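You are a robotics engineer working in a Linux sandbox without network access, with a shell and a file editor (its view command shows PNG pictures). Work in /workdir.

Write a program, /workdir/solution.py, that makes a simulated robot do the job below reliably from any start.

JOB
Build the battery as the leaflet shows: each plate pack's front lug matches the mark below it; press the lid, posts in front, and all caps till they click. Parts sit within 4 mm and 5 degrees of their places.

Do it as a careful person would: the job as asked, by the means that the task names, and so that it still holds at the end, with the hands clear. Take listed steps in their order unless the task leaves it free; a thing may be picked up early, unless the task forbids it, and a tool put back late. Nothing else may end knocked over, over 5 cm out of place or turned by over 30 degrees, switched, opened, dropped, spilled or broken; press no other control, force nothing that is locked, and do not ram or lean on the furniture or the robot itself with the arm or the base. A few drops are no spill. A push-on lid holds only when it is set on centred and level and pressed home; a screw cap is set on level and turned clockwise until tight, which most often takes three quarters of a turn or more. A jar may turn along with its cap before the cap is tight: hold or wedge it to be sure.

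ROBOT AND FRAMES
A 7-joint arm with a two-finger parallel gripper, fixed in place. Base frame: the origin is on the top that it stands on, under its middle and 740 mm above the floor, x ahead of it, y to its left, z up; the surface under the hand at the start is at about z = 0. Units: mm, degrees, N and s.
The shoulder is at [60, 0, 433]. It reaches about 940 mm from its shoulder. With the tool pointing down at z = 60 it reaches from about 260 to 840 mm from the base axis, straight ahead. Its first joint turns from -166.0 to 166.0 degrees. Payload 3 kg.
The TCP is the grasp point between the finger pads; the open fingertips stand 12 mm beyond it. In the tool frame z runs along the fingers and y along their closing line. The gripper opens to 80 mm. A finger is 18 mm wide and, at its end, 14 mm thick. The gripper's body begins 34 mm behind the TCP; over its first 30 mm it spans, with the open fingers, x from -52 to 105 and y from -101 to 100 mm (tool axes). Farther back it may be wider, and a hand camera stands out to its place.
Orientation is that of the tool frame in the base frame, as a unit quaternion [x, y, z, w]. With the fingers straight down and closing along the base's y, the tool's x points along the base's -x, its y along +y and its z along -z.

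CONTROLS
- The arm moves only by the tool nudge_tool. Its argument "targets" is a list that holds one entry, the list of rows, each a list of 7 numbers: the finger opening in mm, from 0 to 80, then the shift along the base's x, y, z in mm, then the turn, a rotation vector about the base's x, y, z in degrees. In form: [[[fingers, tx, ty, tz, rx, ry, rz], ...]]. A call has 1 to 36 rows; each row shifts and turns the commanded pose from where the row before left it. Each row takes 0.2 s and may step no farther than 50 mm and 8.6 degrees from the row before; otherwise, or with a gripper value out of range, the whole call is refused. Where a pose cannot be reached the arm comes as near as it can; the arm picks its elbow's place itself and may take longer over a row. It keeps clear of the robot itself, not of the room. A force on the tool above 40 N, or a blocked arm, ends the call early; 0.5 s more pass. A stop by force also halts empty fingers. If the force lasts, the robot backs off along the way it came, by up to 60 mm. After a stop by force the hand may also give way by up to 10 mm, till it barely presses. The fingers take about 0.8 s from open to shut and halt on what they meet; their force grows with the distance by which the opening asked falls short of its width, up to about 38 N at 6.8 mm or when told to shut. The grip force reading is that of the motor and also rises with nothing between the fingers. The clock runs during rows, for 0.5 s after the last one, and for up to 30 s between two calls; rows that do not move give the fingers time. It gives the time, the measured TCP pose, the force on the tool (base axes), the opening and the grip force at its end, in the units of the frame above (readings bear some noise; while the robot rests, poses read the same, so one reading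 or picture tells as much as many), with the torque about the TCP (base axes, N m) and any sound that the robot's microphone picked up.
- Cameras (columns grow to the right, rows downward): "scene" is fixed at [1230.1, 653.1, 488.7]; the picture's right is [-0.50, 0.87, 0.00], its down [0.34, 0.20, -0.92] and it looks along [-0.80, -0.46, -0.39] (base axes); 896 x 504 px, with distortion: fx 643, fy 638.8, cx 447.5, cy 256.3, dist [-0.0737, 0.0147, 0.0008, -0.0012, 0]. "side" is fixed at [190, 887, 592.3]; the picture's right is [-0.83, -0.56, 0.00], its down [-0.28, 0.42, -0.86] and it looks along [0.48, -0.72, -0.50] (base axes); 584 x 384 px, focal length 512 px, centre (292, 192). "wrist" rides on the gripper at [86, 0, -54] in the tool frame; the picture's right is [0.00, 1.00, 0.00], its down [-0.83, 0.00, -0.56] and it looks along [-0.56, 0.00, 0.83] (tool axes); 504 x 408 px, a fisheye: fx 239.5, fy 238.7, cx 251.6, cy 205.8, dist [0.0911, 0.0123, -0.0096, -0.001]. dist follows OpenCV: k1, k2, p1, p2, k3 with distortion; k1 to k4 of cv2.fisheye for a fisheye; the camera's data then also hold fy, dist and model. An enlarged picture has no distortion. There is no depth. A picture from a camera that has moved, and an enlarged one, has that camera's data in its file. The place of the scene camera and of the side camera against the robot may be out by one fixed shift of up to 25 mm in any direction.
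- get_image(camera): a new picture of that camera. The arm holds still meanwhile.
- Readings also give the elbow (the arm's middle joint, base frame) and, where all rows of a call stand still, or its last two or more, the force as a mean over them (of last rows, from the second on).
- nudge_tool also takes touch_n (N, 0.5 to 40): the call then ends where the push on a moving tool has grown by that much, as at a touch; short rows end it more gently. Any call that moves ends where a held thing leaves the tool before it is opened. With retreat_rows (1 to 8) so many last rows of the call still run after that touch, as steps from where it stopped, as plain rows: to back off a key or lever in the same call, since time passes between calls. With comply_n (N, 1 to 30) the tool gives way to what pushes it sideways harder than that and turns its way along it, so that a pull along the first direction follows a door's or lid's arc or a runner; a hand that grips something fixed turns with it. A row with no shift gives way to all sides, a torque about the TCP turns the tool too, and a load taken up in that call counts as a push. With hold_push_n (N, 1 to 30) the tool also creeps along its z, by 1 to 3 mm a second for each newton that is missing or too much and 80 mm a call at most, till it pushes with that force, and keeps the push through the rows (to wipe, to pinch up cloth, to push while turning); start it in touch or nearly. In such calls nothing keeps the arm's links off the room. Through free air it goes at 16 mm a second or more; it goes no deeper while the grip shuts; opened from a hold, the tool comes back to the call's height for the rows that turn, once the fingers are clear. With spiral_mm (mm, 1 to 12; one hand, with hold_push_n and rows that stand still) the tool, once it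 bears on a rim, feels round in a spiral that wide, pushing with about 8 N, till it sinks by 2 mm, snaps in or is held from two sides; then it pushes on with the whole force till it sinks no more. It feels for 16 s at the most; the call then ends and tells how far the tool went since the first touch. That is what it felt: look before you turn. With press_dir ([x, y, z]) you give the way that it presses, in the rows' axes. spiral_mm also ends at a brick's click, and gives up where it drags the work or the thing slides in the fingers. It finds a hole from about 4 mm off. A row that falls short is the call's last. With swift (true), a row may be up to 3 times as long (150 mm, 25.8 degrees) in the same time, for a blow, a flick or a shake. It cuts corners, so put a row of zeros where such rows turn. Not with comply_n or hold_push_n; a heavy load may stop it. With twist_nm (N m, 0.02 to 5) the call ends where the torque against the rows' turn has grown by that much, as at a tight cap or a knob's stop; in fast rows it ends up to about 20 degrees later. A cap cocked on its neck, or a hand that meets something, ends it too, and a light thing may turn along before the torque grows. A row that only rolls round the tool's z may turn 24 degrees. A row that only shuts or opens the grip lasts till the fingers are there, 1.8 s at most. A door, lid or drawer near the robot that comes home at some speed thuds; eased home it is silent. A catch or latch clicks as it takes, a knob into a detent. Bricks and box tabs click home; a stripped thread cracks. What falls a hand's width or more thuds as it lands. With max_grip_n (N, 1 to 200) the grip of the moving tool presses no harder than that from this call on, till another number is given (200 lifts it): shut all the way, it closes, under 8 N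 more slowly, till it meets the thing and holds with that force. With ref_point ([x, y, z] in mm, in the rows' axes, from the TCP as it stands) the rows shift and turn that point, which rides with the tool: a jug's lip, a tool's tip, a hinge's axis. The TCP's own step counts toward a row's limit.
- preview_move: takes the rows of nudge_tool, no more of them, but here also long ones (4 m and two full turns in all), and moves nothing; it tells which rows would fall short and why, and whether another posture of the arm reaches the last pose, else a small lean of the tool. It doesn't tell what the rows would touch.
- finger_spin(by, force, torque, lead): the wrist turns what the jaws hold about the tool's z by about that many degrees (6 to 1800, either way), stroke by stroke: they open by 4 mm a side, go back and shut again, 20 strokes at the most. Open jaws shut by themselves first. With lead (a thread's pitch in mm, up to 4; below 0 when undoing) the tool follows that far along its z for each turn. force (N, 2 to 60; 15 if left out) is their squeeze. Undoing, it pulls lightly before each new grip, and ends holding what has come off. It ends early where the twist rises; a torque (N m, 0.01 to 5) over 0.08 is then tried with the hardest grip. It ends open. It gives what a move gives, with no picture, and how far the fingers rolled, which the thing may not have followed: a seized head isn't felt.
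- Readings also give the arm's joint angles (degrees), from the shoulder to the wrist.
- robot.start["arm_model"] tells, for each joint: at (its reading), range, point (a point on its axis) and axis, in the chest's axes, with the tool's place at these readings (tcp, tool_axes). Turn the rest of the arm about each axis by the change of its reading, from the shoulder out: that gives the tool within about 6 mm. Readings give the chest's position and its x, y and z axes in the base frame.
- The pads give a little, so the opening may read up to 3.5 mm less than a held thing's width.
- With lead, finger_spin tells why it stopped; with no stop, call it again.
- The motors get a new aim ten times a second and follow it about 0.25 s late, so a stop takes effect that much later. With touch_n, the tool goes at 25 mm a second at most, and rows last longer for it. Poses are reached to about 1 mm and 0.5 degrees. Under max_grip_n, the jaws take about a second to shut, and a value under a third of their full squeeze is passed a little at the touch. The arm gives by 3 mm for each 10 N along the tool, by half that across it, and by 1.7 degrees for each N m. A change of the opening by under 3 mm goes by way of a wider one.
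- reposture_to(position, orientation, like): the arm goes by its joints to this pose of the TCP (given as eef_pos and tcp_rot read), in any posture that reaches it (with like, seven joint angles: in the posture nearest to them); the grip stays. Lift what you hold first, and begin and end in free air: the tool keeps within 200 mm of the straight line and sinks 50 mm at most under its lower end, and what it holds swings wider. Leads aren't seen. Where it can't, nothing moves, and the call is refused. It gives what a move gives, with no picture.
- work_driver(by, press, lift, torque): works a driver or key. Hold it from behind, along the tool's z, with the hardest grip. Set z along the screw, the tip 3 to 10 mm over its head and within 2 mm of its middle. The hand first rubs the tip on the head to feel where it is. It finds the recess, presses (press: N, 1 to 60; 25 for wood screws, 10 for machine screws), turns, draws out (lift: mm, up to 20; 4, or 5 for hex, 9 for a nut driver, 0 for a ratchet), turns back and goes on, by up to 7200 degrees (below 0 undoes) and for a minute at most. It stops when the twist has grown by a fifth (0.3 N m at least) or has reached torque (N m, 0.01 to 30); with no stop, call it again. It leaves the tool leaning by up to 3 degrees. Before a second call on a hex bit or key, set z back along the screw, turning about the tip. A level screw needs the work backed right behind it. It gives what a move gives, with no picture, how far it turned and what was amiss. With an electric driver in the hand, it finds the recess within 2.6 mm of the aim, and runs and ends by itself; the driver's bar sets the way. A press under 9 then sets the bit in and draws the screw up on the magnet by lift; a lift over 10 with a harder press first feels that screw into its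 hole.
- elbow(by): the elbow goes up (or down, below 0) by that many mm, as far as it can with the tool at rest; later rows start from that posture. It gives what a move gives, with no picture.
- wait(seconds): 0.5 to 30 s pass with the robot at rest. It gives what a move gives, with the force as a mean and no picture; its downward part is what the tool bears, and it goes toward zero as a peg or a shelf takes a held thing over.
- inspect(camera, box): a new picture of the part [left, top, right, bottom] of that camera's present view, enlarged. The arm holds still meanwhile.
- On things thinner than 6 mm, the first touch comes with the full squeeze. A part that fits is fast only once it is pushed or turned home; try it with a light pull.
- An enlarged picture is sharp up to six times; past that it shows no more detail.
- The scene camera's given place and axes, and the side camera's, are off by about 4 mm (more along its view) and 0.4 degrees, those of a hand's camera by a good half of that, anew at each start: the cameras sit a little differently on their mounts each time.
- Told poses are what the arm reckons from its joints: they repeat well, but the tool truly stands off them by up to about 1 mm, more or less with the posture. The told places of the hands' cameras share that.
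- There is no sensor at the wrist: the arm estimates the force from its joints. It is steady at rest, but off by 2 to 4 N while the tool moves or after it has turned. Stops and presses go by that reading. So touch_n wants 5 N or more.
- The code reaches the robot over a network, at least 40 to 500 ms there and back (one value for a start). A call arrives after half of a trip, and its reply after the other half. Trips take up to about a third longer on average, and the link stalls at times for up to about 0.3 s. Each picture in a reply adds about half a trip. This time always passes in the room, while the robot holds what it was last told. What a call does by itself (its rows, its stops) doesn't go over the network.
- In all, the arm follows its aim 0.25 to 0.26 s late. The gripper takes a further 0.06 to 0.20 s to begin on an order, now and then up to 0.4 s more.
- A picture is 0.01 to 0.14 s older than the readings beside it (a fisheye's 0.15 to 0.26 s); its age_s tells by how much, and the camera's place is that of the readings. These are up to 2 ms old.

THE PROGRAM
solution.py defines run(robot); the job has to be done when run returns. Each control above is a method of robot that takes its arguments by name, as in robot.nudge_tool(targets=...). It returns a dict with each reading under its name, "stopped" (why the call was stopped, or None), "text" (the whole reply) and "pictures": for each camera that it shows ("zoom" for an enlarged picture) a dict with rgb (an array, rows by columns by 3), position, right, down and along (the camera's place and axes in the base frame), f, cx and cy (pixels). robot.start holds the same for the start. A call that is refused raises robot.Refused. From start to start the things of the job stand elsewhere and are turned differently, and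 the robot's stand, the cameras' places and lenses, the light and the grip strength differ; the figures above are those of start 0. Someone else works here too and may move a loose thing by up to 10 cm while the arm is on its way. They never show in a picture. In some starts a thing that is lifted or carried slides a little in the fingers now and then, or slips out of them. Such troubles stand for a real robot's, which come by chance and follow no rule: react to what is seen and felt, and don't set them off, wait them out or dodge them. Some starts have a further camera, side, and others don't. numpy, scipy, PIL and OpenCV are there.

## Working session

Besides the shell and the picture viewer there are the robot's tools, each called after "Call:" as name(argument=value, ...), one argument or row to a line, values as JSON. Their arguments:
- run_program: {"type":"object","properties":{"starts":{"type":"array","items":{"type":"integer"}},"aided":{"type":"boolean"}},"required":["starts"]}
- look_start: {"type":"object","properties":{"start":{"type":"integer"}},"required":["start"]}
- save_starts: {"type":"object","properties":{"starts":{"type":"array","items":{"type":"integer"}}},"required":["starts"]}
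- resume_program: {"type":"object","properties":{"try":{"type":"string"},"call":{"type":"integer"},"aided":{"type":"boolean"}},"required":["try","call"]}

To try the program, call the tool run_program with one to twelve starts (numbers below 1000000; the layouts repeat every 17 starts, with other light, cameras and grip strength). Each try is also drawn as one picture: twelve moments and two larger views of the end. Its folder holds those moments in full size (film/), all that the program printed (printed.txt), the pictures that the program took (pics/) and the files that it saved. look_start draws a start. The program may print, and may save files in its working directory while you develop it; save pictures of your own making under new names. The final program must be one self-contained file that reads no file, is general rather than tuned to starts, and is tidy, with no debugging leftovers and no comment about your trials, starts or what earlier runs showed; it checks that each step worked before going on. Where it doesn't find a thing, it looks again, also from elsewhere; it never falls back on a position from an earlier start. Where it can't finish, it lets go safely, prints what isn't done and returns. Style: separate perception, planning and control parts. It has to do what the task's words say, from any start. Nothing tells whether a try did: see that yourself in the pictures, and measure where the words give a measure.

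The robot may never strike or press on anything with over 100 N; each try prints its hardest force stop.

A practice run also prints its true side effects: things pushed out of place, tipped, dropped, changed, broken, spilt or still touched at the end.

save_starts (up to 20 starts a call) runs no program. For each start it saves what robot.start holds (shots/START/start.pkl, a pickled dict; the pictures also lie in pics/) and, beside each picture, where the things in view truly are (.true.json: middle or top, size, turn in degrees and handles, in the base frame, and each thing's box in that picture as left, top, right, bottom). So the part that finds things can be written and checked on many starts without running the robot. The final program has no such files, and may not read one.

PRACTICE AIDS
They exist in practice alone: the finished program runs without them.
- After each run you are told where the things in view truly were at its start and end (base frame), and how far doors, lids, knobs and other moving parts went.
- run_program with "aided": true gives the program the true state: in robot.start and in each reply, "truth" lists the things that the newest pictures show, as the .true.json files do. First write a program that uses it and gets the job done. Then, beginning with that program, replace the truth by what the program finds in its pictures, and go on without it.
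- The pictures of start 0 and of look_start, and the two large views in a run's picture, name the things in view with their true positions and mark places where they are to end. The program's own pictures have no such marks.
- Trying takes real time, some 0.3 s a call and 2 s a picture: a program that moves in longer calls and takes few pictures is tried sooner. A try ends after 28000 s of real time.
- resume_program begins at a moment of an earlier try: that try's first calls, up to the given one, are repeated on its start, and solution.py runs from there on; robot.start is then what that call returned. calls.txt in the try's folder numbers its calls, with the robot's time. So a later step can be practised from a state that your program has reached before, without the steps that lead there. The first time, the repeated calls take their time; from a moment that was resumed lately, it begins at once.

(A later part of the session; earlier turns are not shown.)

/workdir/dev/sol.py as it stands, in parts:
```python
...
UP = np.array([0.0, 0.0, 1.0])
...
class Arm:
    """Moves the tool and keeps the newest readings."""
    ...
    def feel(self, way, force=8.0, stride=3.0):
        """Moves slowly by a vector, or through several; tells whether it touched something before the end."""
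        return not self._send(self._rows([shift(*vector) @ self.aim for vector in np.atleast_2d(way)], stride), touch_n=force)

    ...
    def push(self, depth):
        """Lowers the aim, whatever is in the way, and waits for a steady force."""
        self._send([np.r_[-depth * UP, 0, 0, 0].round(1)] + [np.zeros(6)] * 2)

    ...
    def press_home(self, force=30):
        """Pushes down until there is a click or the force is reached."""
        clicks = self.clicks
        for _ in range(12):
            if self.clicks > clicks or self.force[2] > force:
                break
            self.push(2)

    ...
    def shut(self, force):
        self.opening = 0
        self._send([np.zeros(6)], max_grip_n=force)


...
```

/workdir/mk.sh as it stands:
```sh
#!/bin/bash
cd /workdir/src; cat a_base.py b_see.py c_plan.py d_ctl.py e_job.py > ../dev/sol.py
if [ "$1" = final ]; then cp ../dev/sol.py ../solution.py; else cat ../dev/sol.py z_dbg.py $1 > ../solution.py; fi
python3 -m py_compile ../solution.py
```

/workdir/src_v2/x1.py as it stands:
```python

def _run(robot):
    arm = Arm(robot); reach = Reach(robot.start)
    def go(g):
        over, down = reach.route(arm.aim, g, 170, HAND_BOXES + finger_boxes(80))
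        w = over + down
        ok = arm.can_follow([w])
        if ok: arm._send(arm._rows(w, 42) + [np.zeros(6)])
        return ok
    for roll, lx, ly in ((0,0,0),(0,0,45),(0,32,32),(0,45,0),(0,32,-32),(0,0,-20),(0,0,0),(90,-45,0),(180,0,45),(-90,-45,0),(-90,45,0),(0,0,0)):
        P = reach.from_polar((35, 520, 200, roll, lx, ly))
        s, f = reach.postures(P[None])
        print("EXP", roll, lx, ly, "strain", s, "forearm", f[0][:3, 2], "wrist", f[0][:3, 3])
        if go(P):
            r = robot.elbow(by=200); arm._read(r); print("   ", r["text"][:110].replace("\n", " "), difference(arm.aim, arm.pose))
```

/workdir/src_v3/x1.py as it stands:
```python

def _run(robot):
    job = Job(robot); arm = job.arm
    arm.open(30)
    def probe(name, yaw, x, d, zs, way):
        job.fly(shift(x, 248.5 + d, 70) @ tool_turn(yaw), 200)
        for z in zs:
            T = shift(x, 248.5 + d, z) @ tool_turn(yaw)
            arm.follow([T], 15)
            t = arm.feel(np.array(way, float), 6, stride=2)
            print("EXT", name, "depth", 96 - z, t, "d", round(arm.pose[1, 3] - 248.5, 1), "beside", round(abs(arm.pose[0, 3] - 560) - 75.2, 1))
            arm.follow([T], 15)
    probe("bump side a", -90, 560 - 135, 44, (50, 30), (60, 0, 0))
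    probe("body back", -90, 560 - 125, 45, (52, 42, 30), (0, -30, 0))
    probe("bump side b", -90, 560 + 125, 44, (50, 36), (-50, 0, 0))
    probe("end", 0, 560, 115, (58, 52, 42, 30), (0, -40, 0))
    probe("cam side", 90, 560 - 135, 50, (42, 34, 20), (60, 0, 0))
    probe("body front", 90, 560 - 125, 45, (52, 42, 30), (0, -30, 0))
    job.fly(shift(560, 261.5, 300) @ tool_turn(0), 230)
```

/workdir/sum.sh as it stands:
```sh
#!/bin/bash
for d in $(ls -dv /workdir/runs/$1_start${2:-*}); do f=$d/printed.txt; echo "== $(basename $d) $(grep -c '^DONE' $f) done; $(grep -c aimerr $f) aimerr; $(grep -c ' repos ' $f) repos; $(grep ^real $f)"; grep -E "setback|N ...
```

Call:
run_program(
  starts=[26,31,37,39,40,41,42,43,44,45],
)

```text
start 26: the program ran to its end; ended at 555 s after 325 calls; force stops 0; side effects: none; picture: runs/027_start26/film.png
truly, at the start (base frame, mm): plate pack middle [835.0, 105.0, 57.0], turned 180.0 degrees; plate pack middle [785.0, 105.0, 57.0], turned 180.0 degrees; plate pack middle [735.0, 105.0, 57.0], turned 180.0 degrees; plate pack middle [385.0, 105.0, 57.0], turned 0.0 degrees; plate pack middle [335.0, 105.0, 57.0], turned 0.0 degrees; plate pack middle [285.0, 105.0, 57.0], turned 0.0 degrees; battery lid middle [810.0, 343.0, 22.0], turned -27.0 degrees; vent cap middle [335.0, 260.0, 21.0], turned 180.0 degrees; vent cap middle [295.0, 260.0, 21.0], turned 180.0 degrees; vent cap middle [255.0, 260.0, 21.0], turned 180.0 degrees; vent cap middle [335.0, 220.0, 21.0], turned 180.0 degrees; vent cap middle [295.0, 220.0, 21.0], turned 180.0 degrees; vent cap middle [255.0, 220.0, 21.0], turned 180.0 degrees; plus post cap middle [404.0, 312.0, 10.0], turned 151.0 degrees; leaflet middle [497.0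, -84.0, 133.0], turned -178.0 degrees; battery case middle [560.0, 205.0, 52.0], turned 180.0 degrees
truly, at the end (base frame, mm): plate pack middle [621.0, 205.0, 62.0], turned -180.0 degrees; plate pack middle [573.0, 206.0, 62.0], turned -180.0 degrees; plate pack middle [524.0, 206.0, 62.0], turned -180.0 degrees; plate pack middle [500.0, 206.0, 62.0], turned 0.0 degrees; plate pack middle [549.0, 206.0, 62.0], turned 0.0 degrees; plate pack middle [597.0, 206.0, 62.0], turned 0.0 degrees; battery lid middle [561.0, 206.0, 113.0], turned -180.0 degrees; vent cap middle [524.0, 206.0, 138.0], turned 165.0 degrees; vent cap middle [573.0, 206.0, 137.0], turned 165.0 degrees; vent cap middle [622.0, 206.0, 137.0], turned 151.0 degrees; vent cap middle [500.0, 205.0, 138.0], turned 165.0 degrees; vent cap middle [549.0, 206.0, 138.0], turned 165.0 degrees; vent cap middle [598.0, 206.0, 137.0], turned 165.0 degrees; plus post cap middle [619.0, 239.0, 130.0], turned -119.0 degrees; battery case middle [560.0, 205.0, 52.0], turned -180.0 degrees; leaflet middle [497.0, -84.0, 133.0], turned -178.0 degrees

start 31: the program ran to its end; ended at 583 s after 313 calls; force stops 0; side effects: none; picture: runs/027_start31/film.png
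truly, at the start (base frame, mm): plate pack middle [835.0, 105.0, 57.0], turned 180.0 degrees; plate pack middle [785.0, 105.0, 57.0], turned 180.0 degrees; plate pack middle [735.0, 105.0, 57.0], turned 180.0 degrees; plate pack middle [385.0, 105.0, 57.0], turned 0.0 degrees; plate pack middle [335.0, 105.0, 57.0], turned 0.0 degrees; plate pack middle [285.0, 105.0, 57.0], turned 0.0 degrees; battery lid middle [847.0, 286.0, 22.0], turned 43.0 degrees; vent cap middle [335.0, 260.0, 21.0], turned 180.0 degrees; vent cap middle [295.0, 260.0, 21.0], turned 180.0 degrees; vent cap middle [255.0, 260.0, 21.0], turned 180.0 degrees; vent cap middle [335.0, 220.0, 21.0], turned 180.0 degrees; vent cap middle [295.0, 220.0, 21.0], turned 180.0 degrees; vent cap middle [255.0, 220.0, 21.0], turned 180.0 degrees; plus post cap middle [421.0, 182.0, 10.0], turned 158.0 degrees; leaflet middle [608.0, -120.0, 133.0], turned 174.0 degrees
truly, at the end (base frame, mm): plate pack middle [622.0, 205.0, 62.0], turned -180.0 degrees; plate pack middle [573.0, 205.0, 62.0], turned -180.0 degrees; plate pack middle [524.0, 205.0, 62.0], turned -180.0 degrees; plate pack middle [500.0, 205.0, 62.0], turned 0.0 degrees; plate pack middle [547.0, 205.0, 62.0], turned 0.0 degrees; plate pack middle [597.0, 205.0, 62.0], turned 0.0 degrees; battery lid middle [561.0, 205.0, 111.0], turned 180.0 degrees; vent cap middle [524.0, 205.0, 136.0], turned 165.0 degrees; vent cap middle [573.0, 205.0, 136.0], turned 165.0 degrees; vent cap middle [622.0, 205.0, 136.0], turned 153.0 degrees; vent cap middle [499.0, 205.0, 136.0], turned 165.0 degrees; vent cap middle [548.0, 205.0, 136.0], turned 165.0 degrees; vent cap middle [597.0, 205.0, 136.0], turned 165.0 degrees; plus post cap middle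 [619.0, 238.0, 129.0], turned -142.0 degrees; battery case middle [560.0, 205.0, 52.0], turned 180.0 degrees; leaflet middle [608.0, -120.0, 133.0], turned 174.0 degrees

start 37: the program ran to its end; ended at 622 s after 320 calls; force stops 0; side effects: none; picture: runs/027_start37/film.png
truly, at the start (base frame, mm): plate pack middle [835.0, 105.0, 57.0], turned 180.0 degrees; plate pack middle [785.0, 105.0, 57.0], turned 180.0 degrees; plate pack middle [735.0, 105.0, 57.0], turned 180.0 degrees; plate pack middle [385.0, 105.0, 57.0], turned 0.0 degrees; plate pack middle [335.0, 105.0, 57.0], turned 0.0 degrees; plate pack middle [285.0, 105.0, 57.0], turned 0.0 degrees; battery lid middle [788.0, 374.0, 22.0], turned 76.0 degrees; vent cap middle [335.0, 260.0, 21.0], turned 180.0 degrees; vent cap middle [295.0, 260.0, 21.0], turned 180.0 degrees; vent cap middle [255.0, 260.0, 21.0], turned 180.0 degrees; vent cap middle [335.0, 220.0, 21.0], turned 180.0 degrees; vent cap middle [295.0, 220.0, 21.0], turned 180.0 degrees; vent cap middle [255.0, 220.0, 21.0], turned 180.0 degrees; plus post cap middle [482.0, 341.0, 10.0], turned 147.0 degrees; battery case middle [560.0, 205.0, 52.0], turned 180.0 degrees; leaflet middle [647.0, -148.0, 133.0], turned 178.0 degrees
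truly, at the end (base frame, mm): plate pack middle [622.0, 205.0, 62.0], turned -180.0 degrees; plate pack middle [573.0, 205.0, 62.0], turned -180.0 degrees; plate pack middle [524.0, 205.0, 62.0], turned -180.0 degrees; plate pack middle [500.0, 205.0, 62.0], turned 0.0 degrees; plate pack middle [549.0, 205.0, 62.0], turned 0.0 degrees; plate pack middle [597.0, 205.0, 62.0], turned 0.0 degrees; battery lid middle [561.0, 205.0, 111.0], turned -180.0 degrees; vent cap middle [524.0, 205.0, 136.0], turned 165.0 degrees; vent cap middle [573.0, 205.0, 136.0], turned 165.0 degrees; vent cap middle [622.0, 205.0, 136.0], turned 150.0 degrees; vent cap middle [499.0, 205.0, 136.0], turned 165.0 degrees; vent cap middle [548.0, 205.0, 136.0], turned 165.0 degrees; vent cap middle [597.0, 205.0, 136.0], turned 166.0 degrees; plus post cap middle [618.0, 238.0, 129.0], turned -63.0 degrees; battery case middle [560.0, 205.0, 52.0], turned -180.0 degrees; leaflet middle [647.0, -148.0, 133.0], turned 178.0 degrees

start 39: the program ran to its end; ended at 567 s after 319 calls; force stops 0; side effects: none; picture: runs/027_start39/film.png
truly, at the start (base frame, mm): plate pack middle [835.0, 105.0, 57.0], turned 180.0 degrees; plate pack middle [785.0, 105.0, 57.0], turned 180.0 degrees; plate pack middle [735.0, 105.0, 57.0], turned 180.0 degrees; plate pack middle [385.0, 105.0, 57.0], turned 0.0 degrees; plate pack middle [335.0, 105.0, 57.0], turned 0.0 degrees; plate pack middle [285.0, 105.0, 57.0], turned 0.0 degrees; battery lid middle [774.0, 270.0, 22.0], turned 80.0 degrees; vent cap middle [335.0, 260.0, 21.0], turned 180.0 degrees; vent cap middle [295.0, 260.0, 21.0], turned 180.0 degrees; vent cap middle [255.0, 260.0, 21.0], turned 180.0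 degrees; vent cap middle [335.0, 220.0, 21.0], turned 180.0 degrees; vent cap middle [295.0, 220.0, 21.0], turned 180.0 degrees; vent cap middle [255.0, 220.0, 21.0], turned 180.0 degrees; plus post cap middle [489.0, 324.0, 10.0], turned -137.0 degrees; leaflet middle [580.0, -98.0, 133.0], turned -175.0 degrees; battery case middle [560.0, 205.0, 52.0], turned 180.0 degrees
truly, at the end (base frame, mm): plate pack middle [622.0, 206.0, 62.0], turned -180.0 degrees; plate pack middle [572.0, 205.0, 62.0], turned -180.0 degrees; plate pack middle [524.0, 205.0, 62.0], turned -180.0 degrees; plate pack middle [499.0, 206.0, 62.0], turned 0.0 degrees; plate pack middle [548.0, 206.0, 62.0], turned 0.0 degrees; plate pack middle [597.0, 206.0, 62.0], turned 0.0 degrees; battery lid middle [561.0, 205.0, 111.0], turned -180.0 degrees; vent cap middle [524.0, 205.0, 136.0], turned 165.0 degrees; vent cap middle [573.0, 205.0, 136.0], turned 165.0 degrees; vent cap middle [622.0, 205.0, 136.0], turned 150.0 degrees; vent cap middle [499.0, 205.0, 136.0], turned 165.0 degrees; vent cap middle [548.0, 205.0, 136.0], turned 165.0 degrees; vent cap middle [597.0, 205.0, 136.0], turned 165.0 degrees; plus post cap middle [619.0, 238.0, 129.0], turned 27.0 degrees; battery case middle [560.0, 205.0, 52.0], turned -180.0 degrees; leaflet middle [580.0, -98.0, 133.0], turned -175.0 degrees

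start 40: the program ran to its end; ended at 566 s after 344 calls; force stops 0; side effects: none; picture: runs/027_start40/film.png
truly, at the start (base frame, mm): plate pack middle [835.0, 105.0, 57.0], turned 180.0 degrees; plate pack middle [785.0, 105.0, 57.0], turned 180.0 degrees; plate pack middle [735.0, 105.0, 57.0], turned 180.0 degrees; plate pack middle [385.0, 105.0, 57.0], turned 0.0 degrees; plate pack middle [335.0, 105.0, 57.0], turned 0.0 degrees; plate pack middle [285.0, 105.0, 57.0], turned 0.0 degrees; battery lid middle [797.0, 338.0, 22.0], turned 38.0 degrees; vent cap middle [335.0, 260.0, 21.0], turned 180.0 degrees; vent cap middle [295.0, 260.0, 21.0], turned 180.0 degrees; vent cap middle [255.0, 260.0, 21.0], turned 180.0 degrees; vent cap middle [335.0, 220.0, 21.0], turned 180.0 degrees; vent cap middle [295.0, 220.0, 21.0], turned 180.0 degrees; vent cap middle [255.0, 220.0, 21.0], turned 180.0 degrees; plus post cap middle [464.0, 340.0, 10.0], turned 168.0 degrees; leaflet middle [613.0, -153.0, 133.0], turned 178.0 degrees; battery case middle [560.0, 205.0, 52.0], turned 180.0 degrees
truly, at the end (base frame, mm): plate pack middle [621.0, 204.0, 62.0], turned 180.0 degrees; plate pack middle [572.0, 204.0, 62.0], turned 180.0 degrees; plate pack middle [524.0, 205.0, 62.0], turned 180.0 degrees; plate pack middle [499.0, 205.0, 62.0], turned 0.0 degrees; plate pack middle [549.0, 205.0, 62.0], turned 0.0 degrees; plate pack middle [597.0, 204.0, 62.0], turned 0.0 degrees; battery lid middle [561.0, 205.0, 111.0], turned 180.0 degrees; vent cap middle [524.0, 205.0, 136.0], turned 165.0 degrees; vent cap middle [573.0, 205.0, 136.0], turned 165.0 degrees; vent cap middle [622.0, 205.0, 136.0], turned 150.0 degrees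; vent cap middle [499.0, 205.0, 136.0], turned 165.0 degrees; vent cap middle [548.0, 205.0, 136.0], turned 165.0 degrees; vent cap middle [597.0, 205.0, 136.0], turned 165.0 degrees; plus post cap middle [619.0, 238.0, 129.0], turned 0.0 degrees; battery case middle [560.0, 205.0, 52.0], turned 180.0 degrees; leaflet middle [613.0, -153.0, 133.0], turned 178.0 degrees

start 41: the program ran to its end; ended at 869 s after 492 calls; force stops 1, the hardest at 40 N; side effects: none; picture: runs/027_start41/film.png
truly, at the start (base frame, mm): plate pack middle [630.0, -481.0, 57.0], turned 135.0 degrees; plate pack middle [594.0, -445.0, 57.0], turned 135.0 degrees; plate pack middle [559.0, -410.0, 57.0], turned 135.0 degrees; plate pack middle [311.0, -163.0, 57.0], turned -45.0 degrees; plate pack middle [276.0, -127.0, 57.0], turned -45.0 degrees; plate pack middle [240.0, -92.0, 57.0], turned -45.0 degrees; battery lid middle [837.0, -302.0, 22.0], turned -59.0 degrees; vent cap middle [385.0, -18.0, 21.0], turned 135.0 degrees; vent cap middle [357.0, 11.0, 21.0], turned 135.0 degrees; vent cap middle [329.0, 39.0, 21.0], turned 135.0 degrees; vent cap middle [357.0, -46.0, 21.0], turned 135.0 degrees; vent cap middle [329.0, -18.0, 21.0], turned 135.0 degrees; vent cap middle [301.0, 11.0, 21.0], turned 135.0 degrees; plus post cap middle [523.0, -110.0, 10.0], turned 145.0 degrees; leaflet middle [384.0, -487.0, 133.0], turned 133.0 degrees; battery case middle [506.0, -215.0, 52.0], turned 135.0 degrees
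truly, at the end (base frame, mm): plate pack middle [550.0, -258.0, 62.0], turned 135.0 degrees; plate pack middle [515.0, -224.0, 62.0], turned 135.0 degrees; plate pack middle [481.0, -190.0, 62.0], turned 135.0 degrees; plate pack middle [463.0, -173.0, 62.0], turned -45.0 degrees; plate pack middle [498.0, -207.0, 62.0], turned -45.0 degrees; plate pack middle [533.0, -241.0, 62.0], turned -45.0 degrees; battery lid middle [507.0, -215.0, 111.0], turned 135.0 degrees; vent cap middle [481.0, -189.0, 136.0], turned 120.0 degrees; vent cap middle [516.0, -224.0, 136.0], turned 120.0 degrees; vent cap middle [551.0, -259.0, 136.0], turned 105.0 degrees; vent cap middle [464.0, -172.0, 136.0], turned 135.0 degrees; vent cap middle [499.0, -207.0, 136.0], turned 120.0 degrees; vent cap middle [533.0, -241.0, 136.0], turned 120.0 degrees; plus post cap middle [572.0, -233.0, 129.0], turned -21.0 degrees; battery case middle [506.0, -215.0, 52.0], turned 135.0 degrees; leaflet middle [384.0, -487.0, 133.0], turned 133.0 degrees

start 42: the program ran to its end; ended at 603 s after 360 calls; force stops 0; side effects: none; picture: runs/027_start42/film.png
truly, at the start (base frame, mm): plate pack middle [835.0, 105.0, 57.0], turned 180.0 degrees; plate pack middle [785.0, 105.0, 57.0], turned 180.0 degrees; plate pack middle [735.0, 105.0, 57.0], turned 180.0 degrees; plate pack middle [385.0, 105.0, 57.0], turned 0.0 degrees; plate pack middle [335.0, 105.0, 57.0], turned 0.0 degrees; plate pack middle [285.0, 105.0, 57.0], turned 0.0 degrees; battery lid middle [762.0, 355.0, 22.0], turned 116.0 degrees; vent cap middle [335.0, 260.0, 21.0], turned 180.0 degrees; vent cap middle [295.0, 260.0, 21.0], turned 180.0 degrees; vent cap middle [255.0, 260.0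, 21.0], turned 180.0 degrees; vent cap middle [335.0, 220.0, 21.0], turned 180.0 degrees; vent cap middle [295.0, 220.0, 21.0], turned 180.0 degrees; vent cap middle [255.0, 220.0, 21.0], turned 180.0 degrees; plus post cap middle [426.0, 213.0, 10.0], turned 30.0 degrees; battery case middle [560.0, 205.0, 52.0], turned 180.0 degrees
truly, at the end (base frame, mm): plate pack middle [621.0, 205.0, 62.0], turned 180.0 degrees; plate pack middle [573.0, 206.0, 62.0], turned 180.0 degrees; plate pack middle [525.0, 205.0, 62.0], turned 180.0 degrees; plate pack middle [500.0, 205.0, 62.0], turned 0.0 degrees; plate pack middle [548.0, 206.0, 62.0], turned 0.0 degrees; plate pack middle [597.0, 205.0, 62.0], turned 0.0 degrees; battery lid middle [560.0, 205.0, 112.0], turned 180.0 degrees; vent cap middle [524.0, 205.0, 136.0], turned 165.0 degrees; vent cap middle [440.0, 222.0, 7.0], turned -126.0 degrees; vent cap middle [597.0, 205.0, 136.0], turned 150.0 degrees; vent cap middle [499.0, 205.0, 136.0], turned 165.0 degrees; vent cap middle [548.0, 205.0, 136.0], turned 165.0 degrees; vent cap middle [573.0, 205.0, 136.0], turned 165.0 degrees; plus post cap middle [426.0, 213.0, 10.0], turned 29.0 degrees; battery case middle [560.0, 205.0, 52.0], turned 180.0 degrees; leaflet middle [540.0, -146.0, 133.0], turned -177.0 degrees

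start 43: the program ran to its end; ended at 733 s after 500 calls; force stops 2, the hardest at 40 N; side effects: none; picture: runs/027_start43/film.png
truly, at the start (base frame, mm): plate pack middle [835.0, 105.0, 57.0], turned 180.0 degrees; plate pack middle [785.0, 105.0, 57.0], turned 180.0 degrees; plate pack middle [735.0, 105.0, 57.0], turned 180.0 degrees; plate pack middle [385.0, 105.0, 57.0], turned 0.0 degrees; plate pack middle [335.0, 105.0, 57.0], turned 0.0 degrees; plate pack middle [285.0, 105.0, 57.0], turned 0.0 degrees; battery lid middle [810.0, 343.0, 22.0], turned -27.0 degrees; vent cap middle [335.0, 260.0, 21.0], turned 180.0 degrees; vent cap middle [295.0, 260.0, 21.0], turned 180.0 degrees; vent cap middle [255.0, 260.0, 21.0], turned 180.0 degrees; vent cap middle [335.0, 220.0, 21.0], turned 180.0 degrees; vent cap middle [295.0, 220.0, 21.0], turned 180.0 degrees; vent cap middle [255.0, 220.0, 21.0], turned 180.0 degrees; plus post cap middle [404.0, 312.0, 10.0], turned 151.0 degrees; battery case middle [560.0, 205.0, 52.0], turned 180.0 degrees; leaflet middle [497.0, -84.0, 133.0], turned -178.0 degrees
truly, at the end (base frame, mm): plate pack middle [621.0, 205.0, 62.0], turned -180.0 degrees; plate pack middle [573.0, 205.0, 62.0], turned 180.0 degrees; plate pack middle [523.0, 206.0, 62.0], turned 180.0 degrees; plate pack middle [500.0, 206.0, 62.0], turned 0.0 degrees; plate pack middle [548.0, 206.0, 62.0], turned 0.0 degrees; plate pack middle [597.0, 206.0, 62.0], turned 0.0 degrees; battery lid middle [561.0, 206.0, 111.0], turned -180.0 degrees; vent cap middle [524.0, 206.0, 136.0], turned 165.0 degrees; vent cap middle [573.0, 206.0, 136.0], turned 165.0 degrees; vent cap middle [622.0, 206.0, 136.0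], turned 150.0 degrees; vent cap middle [500.0, 206.0, 136.0], turned 165.0 degrees; vent cap middle [549.0, 206.0, 136.0], turned 165.0 degrees; vent cap middle [598.0, 206.0, 136.0], turned 165.0 degrees; plus post cap middle [619.0, 239.0, 129.0], turned -119.0 degrees; battery case middle [560.0, 205.0, 52.0], turned -180.0 degrees; leaflet middle [497.0, -84.0, 133.0], turned -178.0 degrees

start 44: the program ran to its end; ended at 518 s after 330 calls; force stops 0; side effects: none; picture: runs/027_start44/film.png
truly, at the start (base frame, mm): plate pack middle [5.0, -785.0, 57.0], turned 90.0 degrees; plate pack middle [5.0, -735.0, 57.0], turned 90.0 degrees; plate pack middle [5.0, -685.0, 57.0], turned 90.0 degrees; plate pack middle [5.0, -335.0, 57.0], turned -90.0 degrees; plate pack middle [5.0, -285.0, 57.0], turned -90.0 degrees; plate pack middle [5.0, -235.0, 57.0], turned -90.0 degrees; battery lid middle [153.0, -803.0, 22.0], turned 11.0 degrees; vent cap middle [160.0, -285.0, 21.0], turned 90.0 degrees; vent cap middle [160.0, -245.0, 21.0], turned 90.0 degrees; vent cap middle [160.0, -205.0, 21.0], turned 90.0 degrees; vent cap middle [120.0, -285.0, 21.0], turned 90.0 degrees; vent cap middle [120.0, -245.0, 21.0], turned 90.0 degrees; vent cap middle [120.0, -205.0, 21.0], turned 90.0 degrees; plus post cap middle [241.0, -529.0, 10.0], turned 86.0 degrees; battery case middle [105.0, -510.0, 52.0], turned 90.0 degrees; leaflet middle [-211.0, -631.0, 133.0], turned 82.0 degrees
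truly, at the end (base frame, mm): plate pack middle [105.0, -571.0, 62.0], turned 90.0 degrees; plate pack middle [105.0, -522.0, 62.0], turned 90.0 degrees; plate pack middle [105.0, -474.0, 62.0], turned 90.0 degrees; plate pack middle [105.0, -450.0, 62.0], turned -90.0 degrees; plate pack middle [105.0, -499.0, 62.0], turned -90.0 degrees; plate pack middle [105.0, -547.0, 62.0], turned -90.0 degrees; battery lid middle [105.0, -511.0, 111.0], turned 90.0 degrees; vent cap middle [105.0, -474.0, 136.0], turned 75.0 degrees; vent cap middle [105.0, -523.0, 136.0], turned 75.0 degrees; vent cap middle [105.0, -572.0, 136.0], turned 31.0 degrees; vent cap middle [105.0, -449.0, 136.0], turned 75.0 degrees; vent cap middle [105.0, -498.0, 136.0], turned 60.0 degrees; vent cap middle [105.0, -547.0, 136.0], turned 60.0 degrees; plus post cap middle [138.0, -569.0, 129.0], turned -94.0 degrees; battery case middle [105.0, -511.0, 52.0], turned 90.0 degrees; leaflet middle [-211.0, -631.0, 133.0], turned 82.0 degrees

start 45: the program ran to its end; ended at 523 s after 314 calls; force stops 0; side effects: none; picture: runs/027_start45/film.png
truly, at the start (base frame, mm): plate pack middle [105.0, -785.0, 57.0], turned 90.0 degrees; plate pack middle [105.0, -735.0, 57.0], turned 90.0 degrees; plate pack middle [105.0, -685.0, 57.0], turned 90.0 degrees; plate pack middle [105.0, -335.0, 57.0], turned -90.0 degrees; plate pack middle [105.0, -285.0, 57.0], turned -90.0 degrees; plate pack middle [105.0, -235.0, 57.0], turned -90.0 degrees; battery lid middle [274.0, -716.0, 22.0], turned 90.0 degrees; vent cap middle [260.0, -285.0, 21.0], turned 90.0 degrees; vent cap middle [260.0, -245.0, 21.0], turned 90.0 degrees; vent cap middle [260.0, -205.0,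 21.0], turned 90.0 degrees; vent cap middle [220.0, -285.0, 21.0], turned 90.0 degrees; vent cap middle [220.0, -245.0, 21.0], turned 90.0 degrees; vent cap middle [220.0, -205.0, 21.0], turned 90.0 degrees; plus post cap middle [330.0, -458.0, 10.0], turned -21.0 degrees; leaflet middle [-99.0, -557.0, 133.0], turned 80.0 degrees; battery case middle [205.0, -510.0, 52.0], turned 90.0 degrees
truly, at the end (base frame, mm): plate pack middle [205.0, -572.0, 62.0], turned 90.0 degrees; plate pack middle [206.0, -523.0, 62.0], turned 90.0 degrees; plate pack middle [205.0, -474.0, 62.0], turned 90.0 degrees; plate pack middle [205.0, -450.0, 62.0], turned -90.0 degrees; plate pack middle [205.0, -499.0, 62.0], turned -90.0 degrees; plate pack middle [205.0, -547.0, 62.0], turned -90.0 degrees; battery lid middle [205.0, -511.0, 112.0], turned 90.0 degrees; vent cap middle [205.0, -474.0, 136.0], turned 90.0 degrees; vent cap middle [205.0, -523.0, 136.0], turned 75.0 degrees; vent cap middle [206.0, -572.0, 136.0], turned 45.0 degrees; vent cap middle [205.0, -450.0, 136.0], turned 90.0 degrees; vent cap middle [205.0, -499.0, 136.0], turned 90.0 degrees; vent cap middle [206.0, -548.0, 136.0], turned 60.0 degrees; plus post cap middle [239.0, -569.0, 129.0], turned 144.0 degrees; battery case middle [205.0, -511.0, 52.0], turned 90.0 degrees; leaflet middle [-99.0, -557.0, 133.0], turned 80.0 degrees
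```

```bash
cd /workdir && W=170 H=30 ./sum.sh 027; for d in runs/027_start*; do echo -n "$d: "; grep -o "'heard': '[^']*'" $d/printed.txt | cut -d"'" -f4 | tr '\n' '|'; echo; done
```

```text
== 027_start26 14 done; 0 aimerr; 5 repos; real 453 cpu 48
fit_fallen[9] @33 (29.3s) support 0.80 plate pack mid [335.2 105.1 57.2] yaw -0.2 tilt 0.0
== 027_start31 14 done; 0 aimerr; 7 repos; real 437 cpu 26
== 027_start37 14 done; 0 aimerr; 9 repos; real 454 cpu 41
fit_fallen[9] @33 (16.6s) support 0.80 plate pack mid [334.4 105.1 56.9] yaw 0.0 tilt 0.0
== 027_start39 14 done; 0 aimerr; 7 repos; real 439 cpu 25
== 027_start40 14 done; 0 aimerr; 7 repos; real 446 cpu 31
setback: the plus post cap is not where it was
fit_fallen[91] @318 (2.4s) support 0.91 plus post cap mid [545.2 298.1 10.8] yaw 0.0 tilt 0.0
== 027_start41 14 done; 0 aimerr; 12 repos; real 650 cpu 41
 #340 t635.8 n3 [500.3, -206.8, 161.5] F[-0.5, 1.0, 0.8] g14.1/0.1 stopped in row 3: the force on the tool passed its limit at 40 N (the readings are from after the stop)
Not done: the lid or a cap came loose and did not click again.
== 027_start42 12 done; 3 aimerr; 6 repos; real 456 cpu 57
 #91 t150.2 n10 [446.0, 153.8, 228.7] F[1.2, -1.8, -0.6] g0.0/32.6 stopped in row 7: the held thing left the tool; 
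setback: the arm was stopped on its way
fit_fallen[31] @115 (20.8s) support 0.96 plate pack mid [385.1 104. 56.1] yaw 0.1 tilt 0.0
 #269 t455.2 n17 [524.1, 207.9, 192.3] F[-0.2, 0.0, 0.5] g0.0/32.5 stopped in row 15: the held thing left the tool; 
setback: the arm was stopped on its way
fit_fallen[75] @293 (2.6s) support 0.95 vent cap mid [440.8 222.2 7.2] yaw 144.9 tilt 90.0
NOPLAN[76] (1s) vent cap at [119. -16. 7.] tilt 90 to 145
NOPLAN[82] (0s) vent cap at [119. -16. 7.] tilt 90 to 145
NOPLAN[88] (0s) vent cap at [119. -16. 7.] tilt 90 to 145
NOPLAN[89] (0s) vent cap at [119. -16. 7.] tilt 90 to 145
SHOVE False by [0. 0. 0.] turn 0 (1s)
setback: no vent cap is in sight and within reach
NOPLAN[91] (0s) vent cap at [119. -16. 7.] tilt 90 to 145
NOPLAN[92] (0s) vent cap at [119. -16. 7.] tilt 90 to 145
SHOVE False by [0. 0. 0.] turn 0 (1s)
setback: no vent cap is in sight and within reach
NOPLAN[94] (0s) vent cap at [119. -16. 7.] tilt 90 to 145
NOPLAN[95] (0s) vent cap at [119. -16. 7.] tilt 90 to 145
SHOVE False by [0. 0. 0.] turn 0 (1s)
setback: no vent cap is in sight and within reach
Not done, because no vent cap is in sight and within reach. Still to fit: 1 x vent cap, 1 x plus post cap.
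== 027_start43 14 done; 0 aimerr; 6 repos; real 578 cpu 30
 #337 t520.5 n3 [550.3, 207.9, 162.0] F[-1.8, 1.3, 0.6] g0.7/0.1 stopped in row 2: the force on the tool passed its limit at 40 N (the readings are from after the stop); 
 #344 t528.5 n3 [550.8, 208.2, 161.9] F[-5.4, -0.2, 8.4] g0.0/0.0 stopped in row 3: the force on the tool passed its limit at 40 N (the readings are from after the stop);
Not done: the lid or a cap came loose and did not click again.
== 027_start44 14 done; 0 aimerr; 10 repos; real 420 cpu 33
== 027_start45 14 done; 0 aimerr; 11 repos; real 386 cpu 25
runs/027_start26: snap|snap|snap|snap|snap|snap|snap|snap|
runs/027_start31: snap|snap|snap|snap|snap|snap|snap|snap|
runs/027_start37: snap|snap|snap|snap|snap|snap|snap|snap|
runs/027_start39: snap|snap|snap|snap|snap|snap|snap|snap|
runs/027_start40: snap|snap|snap|snap|snap|snap|snap|snap|
runs/027_start41: snap|snap|snap|snap|snap|snap|snap|snap, pop|
runs/027_start42: snap|snap|snap|snap|thud|snap|snap|
runs/027_start43: snap|snap|snap|snap|snap|snap|snap|snap, pop|
runs/027_start44: snap|snap|snap|snap|snap|snap|snap|snap|
runs/027_start45: snap|snap|snap|snap|snap|snap|snap|snap|
```

```bash
cd /workdir && f=runs/027_start41/printed.txt; n=$(grep -n "snap, pop" $f | cut -d: -f1); sed -n "$((n-12)),$((n+40))p" $f | sed -E 's/ q\[[^]]*\] e\[[^]]*\]//; s/ nudge//; s/  +/ /g' | cut -c1-260
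```

```text
 #317 t593.1 n4 [526.9, -107.8, 34.6] F[1.7, -1.2, -4.0] g28.8/0.0 
 #318 t595.1 n6 [526.9, -107.8, 18.4] F[-0.6, -0.2, 1.2] g28.8/0.1 
 #319 t596.3 n1 [526.8, -107.7, 18.4] F[-0.3, -0.3, 0.9] g18.0/38.3 
 #320 t598.5 n7 [526.0, -108.0, 50.2] F[-0.8, -0.4, -2.4] g18.0/38.0 
 #321 t605.8 n32 [551.7, -254.5, 178.7] F[-1.5, 1.3, 0.3] g18.0/37.9 
fit_held[89] @322 (0.0s) support 0.97 slide [ 0.27 -0.63 -0.83 0.03 -0.28 -0. ] plus post cap mid [ 553.5 -253.5 171. ] yaw 45.8 tilt 0.3
fit_fixture[90] @322 (0.0s) support 1.00 moved [0.07 0.25 0.06]
 #323 t607.7 n3 [571.6, -232.6, 178.8] F[-1.9, -0.8, 0.0] g18.0/37.8 
 #324 t609.5 n5 [571.4, -233.0, 154.6] F[-0.4, 0.2, 1.5] g18.0/37.8 
 #325 t611.8 n7 [570.6, -233.8, 140.3] F[-1.3, -0.5, 0.4] g18.0/38.2 stopped in row 7: TOUCH 
 #326 t613.2 n3 [570.7, -233.7, 140.1] F[-2.2, -1.3, 3.7] g18.0/38.2 
 #327 t614.5 n3 [570.8, -233.8, 140.0] F[-3.6, -0.2, 8.0] g18.0/37.7 
 #328 t615.9 n3 [571.1, -234.1, 138.0] F[-4.1, 0.0, 10.2] g18.0/37.7 {'heard': 'snap, pop'}
 #329 t617.3 n3 [571.0, -233.5, 138.6] F[-2.3, -1.3, 1.7] g18.0/38.2 
 #330 t618.5 n1 [571.4, -232.7, 137.6] F[-1.4, 0.1, -1.5] g28.2/0.1 
 #331 t620.5 n6 [571.5, -232.9, 162.9] F[0.2, 0.7, -1.3] g28.2/0.0 
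DONE plus post cap
 #332 t624.1 n14 [499.5, -206.5, 194.3] F[1.9, 1.0, 1.9] g28.2/0.0 
 #333 t625.7 repos n0 [499.9, -206.6, 194.2] F[1.1, 1.3, 1.1] g28.2/0.1 
 #334 t627.1 n1 [499.8, -206.7, 194.1] F[1.2, 1.3, 1.3] g0.0/28.7 
 #335 t628.7 n4 [499.3, -206.3, 172.5] F[1.8, -0.1, 3.4] g0.0/28.7 
 #336 t630.4 n4 [499.5, -206.3, 162.9] F[-1.9, 1.4, 4.3] g0.0/28.8 
 #337 t631.8 n3 [499.7, -206.4, 162.8] F[-4.0, 2.5, 9.2] g0.0/29.2 
 #338 t633.2 n3 [499.8, -206.5, 162.7] F[-6.2, 3.8, 14.1] g0.0/28.9 
 #339 t634.6 n3 [500.3, -206.7, 162.3] F[-6.8, 4.7, 18.1] g0.0/28.7 
 #340 t635.8 n3 [500.3, -206.8, 161.5] F[-0.5, 1.0, 0.8] g14.1/0.1 stopped in row 3: the force on the tool passed its limit at 40 N (the readings are from after the stop); the commanded pose is now the measured one 
 #341 t637.7 n6 [500.3, -206.8, 186.1] F[2.3, -0.7, -2.0] g0.0/0.2 
 #342 t639.4 n4 [516.9, -223.1, 193.9] F[-1.5, -0.1, 0.3] g0.0/0.0 
 #343 t640.4 n1 [516.9, -223.1, 194.1] F[-1.6, -0.2, 0.1] g0.0/0.1 
 #344 t641.9 n4 [517.1, -223.3, 172.3] F[-0.7, 0.3, 1.9] g0.0/0.1 
 #345 t643.5 n4 [517.0, -223.4, 161.8] F[-2.3, 0.4, 2.6] g0.0/0.1 
 #346 t644.9 n3 [517.1, -223.4, 161.7] F[-3.4, 1.2, 6.9] g0.0/0.0 
 #347 t646.2 n3 [517.1, -223.4, 161.7] F[-5.4, 2.1, 11.8] g0.0/0.0 
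 #348 t647.6 n3 [517.2, -223.4, 161.6] F[-7.3, 2.9, 16.6] g0.0/0.1 
 #349 t649.0 n3 [517.2, -223.4, 161.6] F[-9.0, 4.0, 21.6] g0.0/0.1 
 #350 t650.3 n3 [517.3, -223.5, 161.5] F[-10.8, 4.8, 26.6] g0.0/0.0 
 #351 t651.8 n3 [517.3, -223.5, 161.5] F[-12.5, 5.6, 31.5] g0.0/0.1 
 #352 t653.7 n6 [517.1, -223.3, 172.9] F[-0.2, 0.8, -2.9] g0.0/0.1 
 #353 t655.8 n6 [482.3, -188.9, 194.3] F[1.9, 0.4, -0.8] g0.0/0.0 
 #354 t656.7 n1 [482.3, -189.0, 194.4] F[2.0, 0.5, -0.8] g0.0/0.0 
 #355 t658.3 n4 [482.5, -189.0, 171.9] F[2.8, 0.4, -0.4] g0.0/0.0 
 #356 t659.9 n4 [481.9, -188.8, 161.7] F[-1.5, 0.7, 4.8] g0.0/0.5 
 #357 t661.3 n3 [481.9, -188.8, 161.6] F[-2.7, 1.5, 9.4] g0.0/0.3 
 #358 t662.7 n3 [482.0, -188.9, 161.6] F[-4.7, 2.5, 14.5] g0.0/0.2 
 #359 t664.1 n3 [482.0, -188.9, 161.5] F[-6.8, 3.2, 19.7] g0.0/0.3 
 #360 t665.5 n3 [482.1, -188.9, 161.5] F[-8.5, 4.2, 25.1] g0.0/0.1 
 #361 t666.9 n3 [482.1, -188.9, 161.4] F[-10.3, 4.9, 30.4] g0.0/0.1 
 #362 t668.9 n6 [482.3, -188.9, 175.5] F[-1.1, 0.9, -2.6] g0.0/0.0 
 #363 t671.1 n7 [534.6, -240.8, 194.6] F[-2.4, 0.3, -2.0] g0.0/0.1 
 #364 t672.1 n1 [534.6, -240.7, 194.6] F[-2.3, 0.2, -2.1] g0.0/0.2 
 #365 t673.7 n4 [534.7, -240.4, 172.4] F[-1.6, 0.3, -1.4] g0.0/0.1 
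 #366 t675.5 n4 [534.7, -240.3, 161.7] F[0.2, -0.9, 0.4] g0.0/0.0 stopped in row 4: TOUCH 
 #367 t676.9 n3 [534.7, -240.3, 161.6] F[-1.4, 0.0, 5.0] g0.0/0.3 
```

```bash
cd /workdir && for s in 43 26 31 39; do f=runs/027_start$s/printed.txt; n=$(grep -n "'heard'" $f | tail -1 | cut -d: -f1); echo == $s; sed -n "$((n-6)),$((n+4))p" $f | sed -E 's/ q\[[^]]*\] e\[[^]]*\]//; s/ nudge//; s/  +/ /g' | cut -c1-300; done
```

```text
== 43
fit_fixture[91] @319 (0.0s) support 1.00 moved [-0.09 -0.19 0.11]
 #320 t496.2 n3 [619.4, 240.6, 179.8] F[0.6, -1.1, -4.1] g18.2/26.7 
 #321 t497.8 n5 [619.7, 240.7, 155.0] F[1.9, 0.7, -1.8] g18.2/27.5 
 #322 t500.0 n7 [619.6, 240.5, 141.6] F[-2.0, -1.5, 0.0] g18.2/26.6 stopped in row 7: TOUCH 
 #323 t501.1 n3 [619.7, 240.5, 141.5] F[-2.3, -2.0, 3.5] g18.2/26.6 
 #324 t502.3 n3 [619.9, 240.5, 141.3] F[-4.2, -3.0, 8.2] g18.2/26.9 
 #325 t503.5 n3 [619.8, 240.5, 139.5] F[-5.2, -2.2, 8.0] g18.2/26.9 {'heard': 'snap, pop'}
 #326 t504.6 n3 [619.4, 240.5, 140.2] F[-4.3, 0.2, 0.0] g18.2/27.0 
 #327 t506.1 n1 [619.6, 240.5, 139.0] F[-2.7, 1.8, -2.3] g28.2/0.1 
 #328 t507.7 n5 [619.3, 240.5, 164.3] F[1.9, -1.5, -1.5] g28.2/0.0 
DONE plus post cap
== 26
fit_fixture[92] @311 (0.0s) support 1.00 moved [ 0.07 -0.23 0.09]
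 #312 t534.5 n3 [618.5, 239.3, 180.3] F[0.1, -0.7, -2.1] g18.2/35.6 
 #313 t536.2 n5 [618.4, 239.5, 154.9] F[0.1, -1.5, -0.1] g18.2/36.5 
 #314 t538.5 n7 [618.8, 239.0, 140.2] F[-2.0, -0.7, 0.8] g18.2/35.7 stopped in row 7: TOUCH 
 #315 t539.7 n3 [618.9, 239.0, 140.1] F[-2.1, -1.0, 3.2] g18.2/36.0 
 #316 t540.9 n3 [619.1, 239.1, 139.8] F[-3.5, -2.3, 7.3] g18.2/36.1 
 #317 t542.2 n3 [618.8, 238.6, 139.0] F[-3.4, -3.2, 9.6] g18.2/36.1 {'heard': 'snap'}
 #318 t543.4 n3 [618.8, 238.6, 139.1] F[0.6, -1.0, -1.6] g18.2/36.2 
 #319 t544.9 n1 [618.8, 238.6, 139.1] F[-0.8, -0.9, -1.3] g28.1/0.1 
 #320 t546.6 n5 [618.5, 238.7, 163.8] F[0.7, 1.6, -2.5] g28.1/0.2 
DONE plus post cap
== 31
 #299 t557.8 n5 [618.4, 238.3, 154.0] F[0.1, -2.4, 2.6] g17.9/41.0 
 #300 t559.4 n4 [619.3, 237.3, 154.4] F[0.3, -1.1, 3.6] g17.9/41.0 
 #301 t561.0 n4 [618.1, 237.7, 154.0] F[-0.9, -0.7, 2.1] g17.9/40.8 
 #302 t563.5 n7 [618.8, 237.5, 139.3] F[0.6, -1.7, 0.6] g17.9/41.1 stopped in row 7: TOUCH 
 #303 t565.0 n3 [618.9, 237.6, 139.2] F[-0.6, -1.9, 3.7] g17.9/40.7 
 #304 t566.4 n3 [619.0, 237.7, 139.0] F[-2.5, -2.2, 7.7] g17.9/40.6 
 #305 t567.9 n3 [618.7, 237.6, 137.5] F[-3.8, -2.8, 11.1] g17.9/40.6 {'heard': 'snap'}
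 #306 t569.3 n3 [618.6, 237.6, 137.6] F[-0.1, -1.3, 2.5] g17.9/40.7 
 #307 t570.8 n1 [618.5, 237.6, 136.6] F[0.9, -0.9, -0.8] g28.1/0.1 
 #308 t572.6 n5 [618.1, 237.4, 162.3] F[-0.2, -0.4, 0.3] g28.1/0.0 
DONE plus post cap
== 39
fit_fixture[91] @305 (0.0s) support 1.00 moved [ 0.32 -0.07 0.17]
 #306 t544.0 n3 [618.5, 239.1, 178.2] F[6.3, -0.8, -6.2] g18.0/30.4 
 #307 t545.8 n5 [618.2, 239.1, 153.9] F[7.9, -0.5, -5.3] g18.0/30.5 
 #308 t548.2 n7 [619.0, 239.2, 139.7] F[-1.1, 0.0, -0.7] g18.0/29.9 stopped in row 7: TOUCH 
 #309 t549.6 n3 [619.1, 239.3, 139.6] F[-1.9, -0.3, 2.1] g18.0/29.7 
 #310 t550.9 n3 [619.2, 239.4, 139.4] F[-4.1, -1.2, 6.6] g18.0/29.9 
 #311 t552.3 n3 [618.8, 239.2, 138.5] F[-5.1, -1.5, 9.4] g18.0/29.7 {'heard': 'snap'}
 #312 t553.7 n3 [618.7, 239.2, 138.6] F[0.0, -0.2, -2.0] g18.0/30.2 
 #313 t555.0 n1 [618.6, 239.2, 138.5] F[-0.2, 0.1, -1.7] g28.2/0.0 
 #314 t557.0 n6 [619.0, 239.0, 162.8] F[-0.2, 1.2, 1.0] g28.2/0.0 
DONE plus post cap
```

```bash
cd /workdir && cat src/x1.py; sed -n 325,335p runs/027_start41/calls.txt | cut -c1-200; f=runs/027_start41/printed.txt; tail -32 $f | sed -E 's/ q\[[^]]*\] e\[[^]]*\]//; s/ nudge//; s/  +/ /g' | cut -c1-160
```

```text
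def _run(robot):
    arm = Arm(robot); arm.opening = 38
    def lid():
        t = robot.get_image(camera="scene")["truth"]; print([(x["name"], x["centre"], x["tilt"]) for x in t if "lid" in x["name"] or "case" in x["name"]])
    lid()
    T = shift(560.5, 205.5, 170) @ tool_turn(180)
    arm.follow([T]); arm.open(1); arm.feel(-30 * UP)
    for _ in range(12):
        if arm.force[2] > 28: break
        arm.push(2)
    lid()
    arm.follow([T], stride=5); lid()
    arm.open(40); arm.follow([shift(z=-36) @ T], stride=5); arm.shut(200)
    for _ in range(8): arm.push(-2)
    lid()
325 611.8 s nudge_tool
326 613.2 s nudge_tool
327 614.5 s nudge_tool
328 615.9 s nudge_tool
329 617.3 s nudge_tool
330 618.5 s nudge_tool
331 620.5 s nudge_tool
332 624.1 s nudge_tool
333 625.7 s reposture_to
334 627.1 s nudge_tool
335 628.7 s nudge_tool
 #464 t825.8 n3 [464.6, -172.1, 161.6] F[-3.9, 0.8, 10.8] g0.0/29.2 
 #465 t827.2 n3 [464.6, -172.1, 161.5] F[-6.1, 1.5, 16.2] g0.0/30.0 
 #466 t828.6 n3 [464.7, -172.1, 161.5] F[-7.9, 2.4, 21.6] g0.0/29.4 
 #467 t830.0 n3 [464.7, -172.1, 161.4] F[-9.7, 3.2, 26.9] g0.0/29.5 
 #468 t831.3 n3 [464.7, -172.2, 161.4] F[-11.4, 4.0, 32.3] g0.0/28.8 
 #469 t833.1 n5 [464.6, -172.4, 174.7] F[0.3, -0.3, -2.3] g0.0/29.5 
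 #470 t835.5 n8 [551.8, -258.2, 194.5] F[-1.4, 0.5, -0.4] g0.0/29.1 
 #471 t836.5 n1 [551.8, -258.1, 194.7] F[-1.3, 0.7, -0.5] g0.0/29.8 
 #472 t838.2 n4 [552.4, -257.6, 172.4] F[-1.3, 1.7, 0.0] g0.0/29.2 
 #473 t839.8 n4 [551.9, -258.1, 161.7] F[-1.7, 0.3, 4.1] g0.0/29.9 
 #474 t841.1 n3 [551.9, -258.1, 161.7] F[-2.9, 1.2, 7.6] g0.0/29.4 
 #475 t842.5 n3 [552.0, -258.2, 161.6] F[-4.8, 2.2, 12.3] g0.0/29.1 
 #476 t843.9 n3 [552.0, -258.2, 161.6] F[-6.8, 3.2, 16.9] g0.0/30.4 
 #477 t845.3 n3 [552.1, -258.2, 161.5] F[-8.8, 4.3, 21.4] g0.0/29.7 
 #478 t846.7 n3 [552.1, -258.3, 161.5] F[-10.8, 5.2, 25.9] g0.0/29.8 
 #479 t848.1 n3 [552.2, -258.3, 161.4] F[-12.7, 6.5, 30.8] g0.0/28.8 
 #480 t850.2 n6 [551.8, -258.0, 173.4] F[2.1, 0.2, -2.8] g0.0/29.4 
 #481 t852.8 n9 [573.1, -232.2, 183.6] F[1.0, 0.2, -1.8] g0.0/29.6 
 #482 t853.8 n1 [573.2, -232.2, 183.9] F[0.7, 0.2, -2.0] g0.0/29.7 
 #483 t855.4 n4 [573.1, -232.0, 162.3] F[0.8, 0.1, 0.3] g0.0/29.2 
 #484 t857.2 n4 [573.1, -232.2, 151.7] F[-0.5, 0.1, 1.0] g0.0/29.5 stopped in row 4: TOUCH 
 #485 t858.6 n3 [573.2, -232.2, 151.7] F[-1.8, 0.8, 4.8] g0.0/30.2 
 #486 t860.0 n3 [573.2, -232.2, 151.6] F[-4.0, 1.8, 9.5] g0.0/29.6 
 #487 t861.4 n3 [573.3, -232.2, 151.6] F[-5.5, 2.7, 14.1] g0.0/29.0 
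 #488 t862.8 n3 [573.4, -232.2, 151.5] F[-7.6, 3.5, 18.9] g0.0/28.8 
 #489 t864.2 n3 [573.4, -232.2, 151.5] F[-9.4, 4.6, 23.5] g0.0/29.2 
 #490 t865.6 n3 [573.5, -232.2, 151.4] F[-11.2, 5.5, 28.2] g0.0/29.5 
 #491 t867.0 n3 [573.6, -232.2, 151.4] F[-13.1, 6.5, 32.7] g0.0/29.5 
 #492 t869.0 n6 [573.0, -231.8, 162.0] F[-0.1, -0.6, -1.1] g0.0/29.3 
Not done: the lid or a cap came loose and did not click again.
real 650 cpu 41
 
```

```bash
cd /workdir && cat > src/x1.py <<'E'
def _run(robot):
    arm = Arm(robot); arm.opening = 28
    def lid():
        t = robot.get_image(camera="scene")["truth"]; print([(x["name"], x["centre"], x["tilt"]) for x in t if "lid" in x["name"] or "case" in x["name"] or "post" in x["name"]])
        return t
    print([x for x in lid() if "lid" in x["name"] or "post" in x["name"]])
    arm.feel(-24.5 * UP); arm.shut(200)
    for i in range(14):
        arm.push(-1.5)
        if i % 3 == 2: lid()
    arm.feel(-22 * UP); lid()
    arm.press_home(); lid()
E
./mk.sh x1.py
```

```text
(no output)
```

Call:
resume_program(
  try="027_start41",
  call=331,
  aided=true,
)

```text
start 41: the program ran to its end; ended at 660 s after 32 calls; force stops 0; side effects: build post cap is still touched; picture: runs/028_start41/film.png
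truly, at the start (base frame, mm): plate pack middle [630.0, -481.0, 57.0], turned 135.0 degrees; plate pack middle [594.0, -445.0, 57.0], turned 135.0 degrees; plate pack middle [559.0, -410.0, 57.0], turned 135.0 degrees; plate pack middle [311.0, -163.0, 57.0], turned -45.0 degrees; plate pack middle [276.0, -127.0, 57.0], turned -45.0 degrees; plate pack middle [240.0, -92.0, 57.0], turned -45.0 degrees; battery lid middle [837.0, -302.0, 22.0], turned -59.0 degrees; vent cap middle [385.0, -18.0, 21.0], turned 135.0 degrees; vent cap middle [357.0, 11.0, 21.0], turned 135.0 degrees; vent cap middle [329.0, 39.0, 21.0], turned 135.0 degrees; vent cap middle [357.0, -46.0, 21.0], turned 135.0 degrees; vent cap middle [329.0, -18.0, 21.0], turned 135.0 degrees; vent cap middle [301.0, 11.0, 21.0], turned 135.0 degrees; plus post cap middle [523.0, -110.0, 10.0], turned 145.0 degrees; leaflet middle [384.0, -487.0, 133.0], turned 133.0 degrees; battery case middle [506.0, -215.0, 52.0], turned 135.0 degrees
truly, at the end (base frame, mm): plate pack middle [550.0, -258.0, 62.0], turned 135.0 degrees; plate pack middle [515.0, -224.0, 62.0], turned 135.0 degrees; plate pack middle [481.0, -190.0, 62.0], turned 135.0 degrees; plate pack middle [463.0, -173.0, 62.0], turned -45.0 degrees; plate pack middle [498.0, -207.0, 62.0], turned -45.0 degrees; plate pack middle [533.0, -241.0, 62.0], turned -45.0 degrees; battery lid middle [507.0, -216.0, 113.0], turned 135.0 degrees; vent cap middle [482.0, -190.0, 138.0], turned 119.0 degrees; vent cap middle [516.0, -225.0, 137.0], turned 120.0 degrees; vent cap middle [551.0, -260.0, 136.0], turned 105.0 degrees; vent cap middle [464.0, -173.0, 138.0], turned 135.0 degrees; vent cap middle [499.0, -207.0, 138.0], turned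 120.0 degrees; vent cap middle [533.0, -242.0, 137.0], turned 120.0 degrees; plus post cap middle [572.0, -234.0, 129.0], turned -23.0 degrees; battery case middle [506.0, -215.0, 52.0], turned 135.0 degrees; leaflet middle [384.0, -487.0, 133.0], turned 133.0 degrees
```

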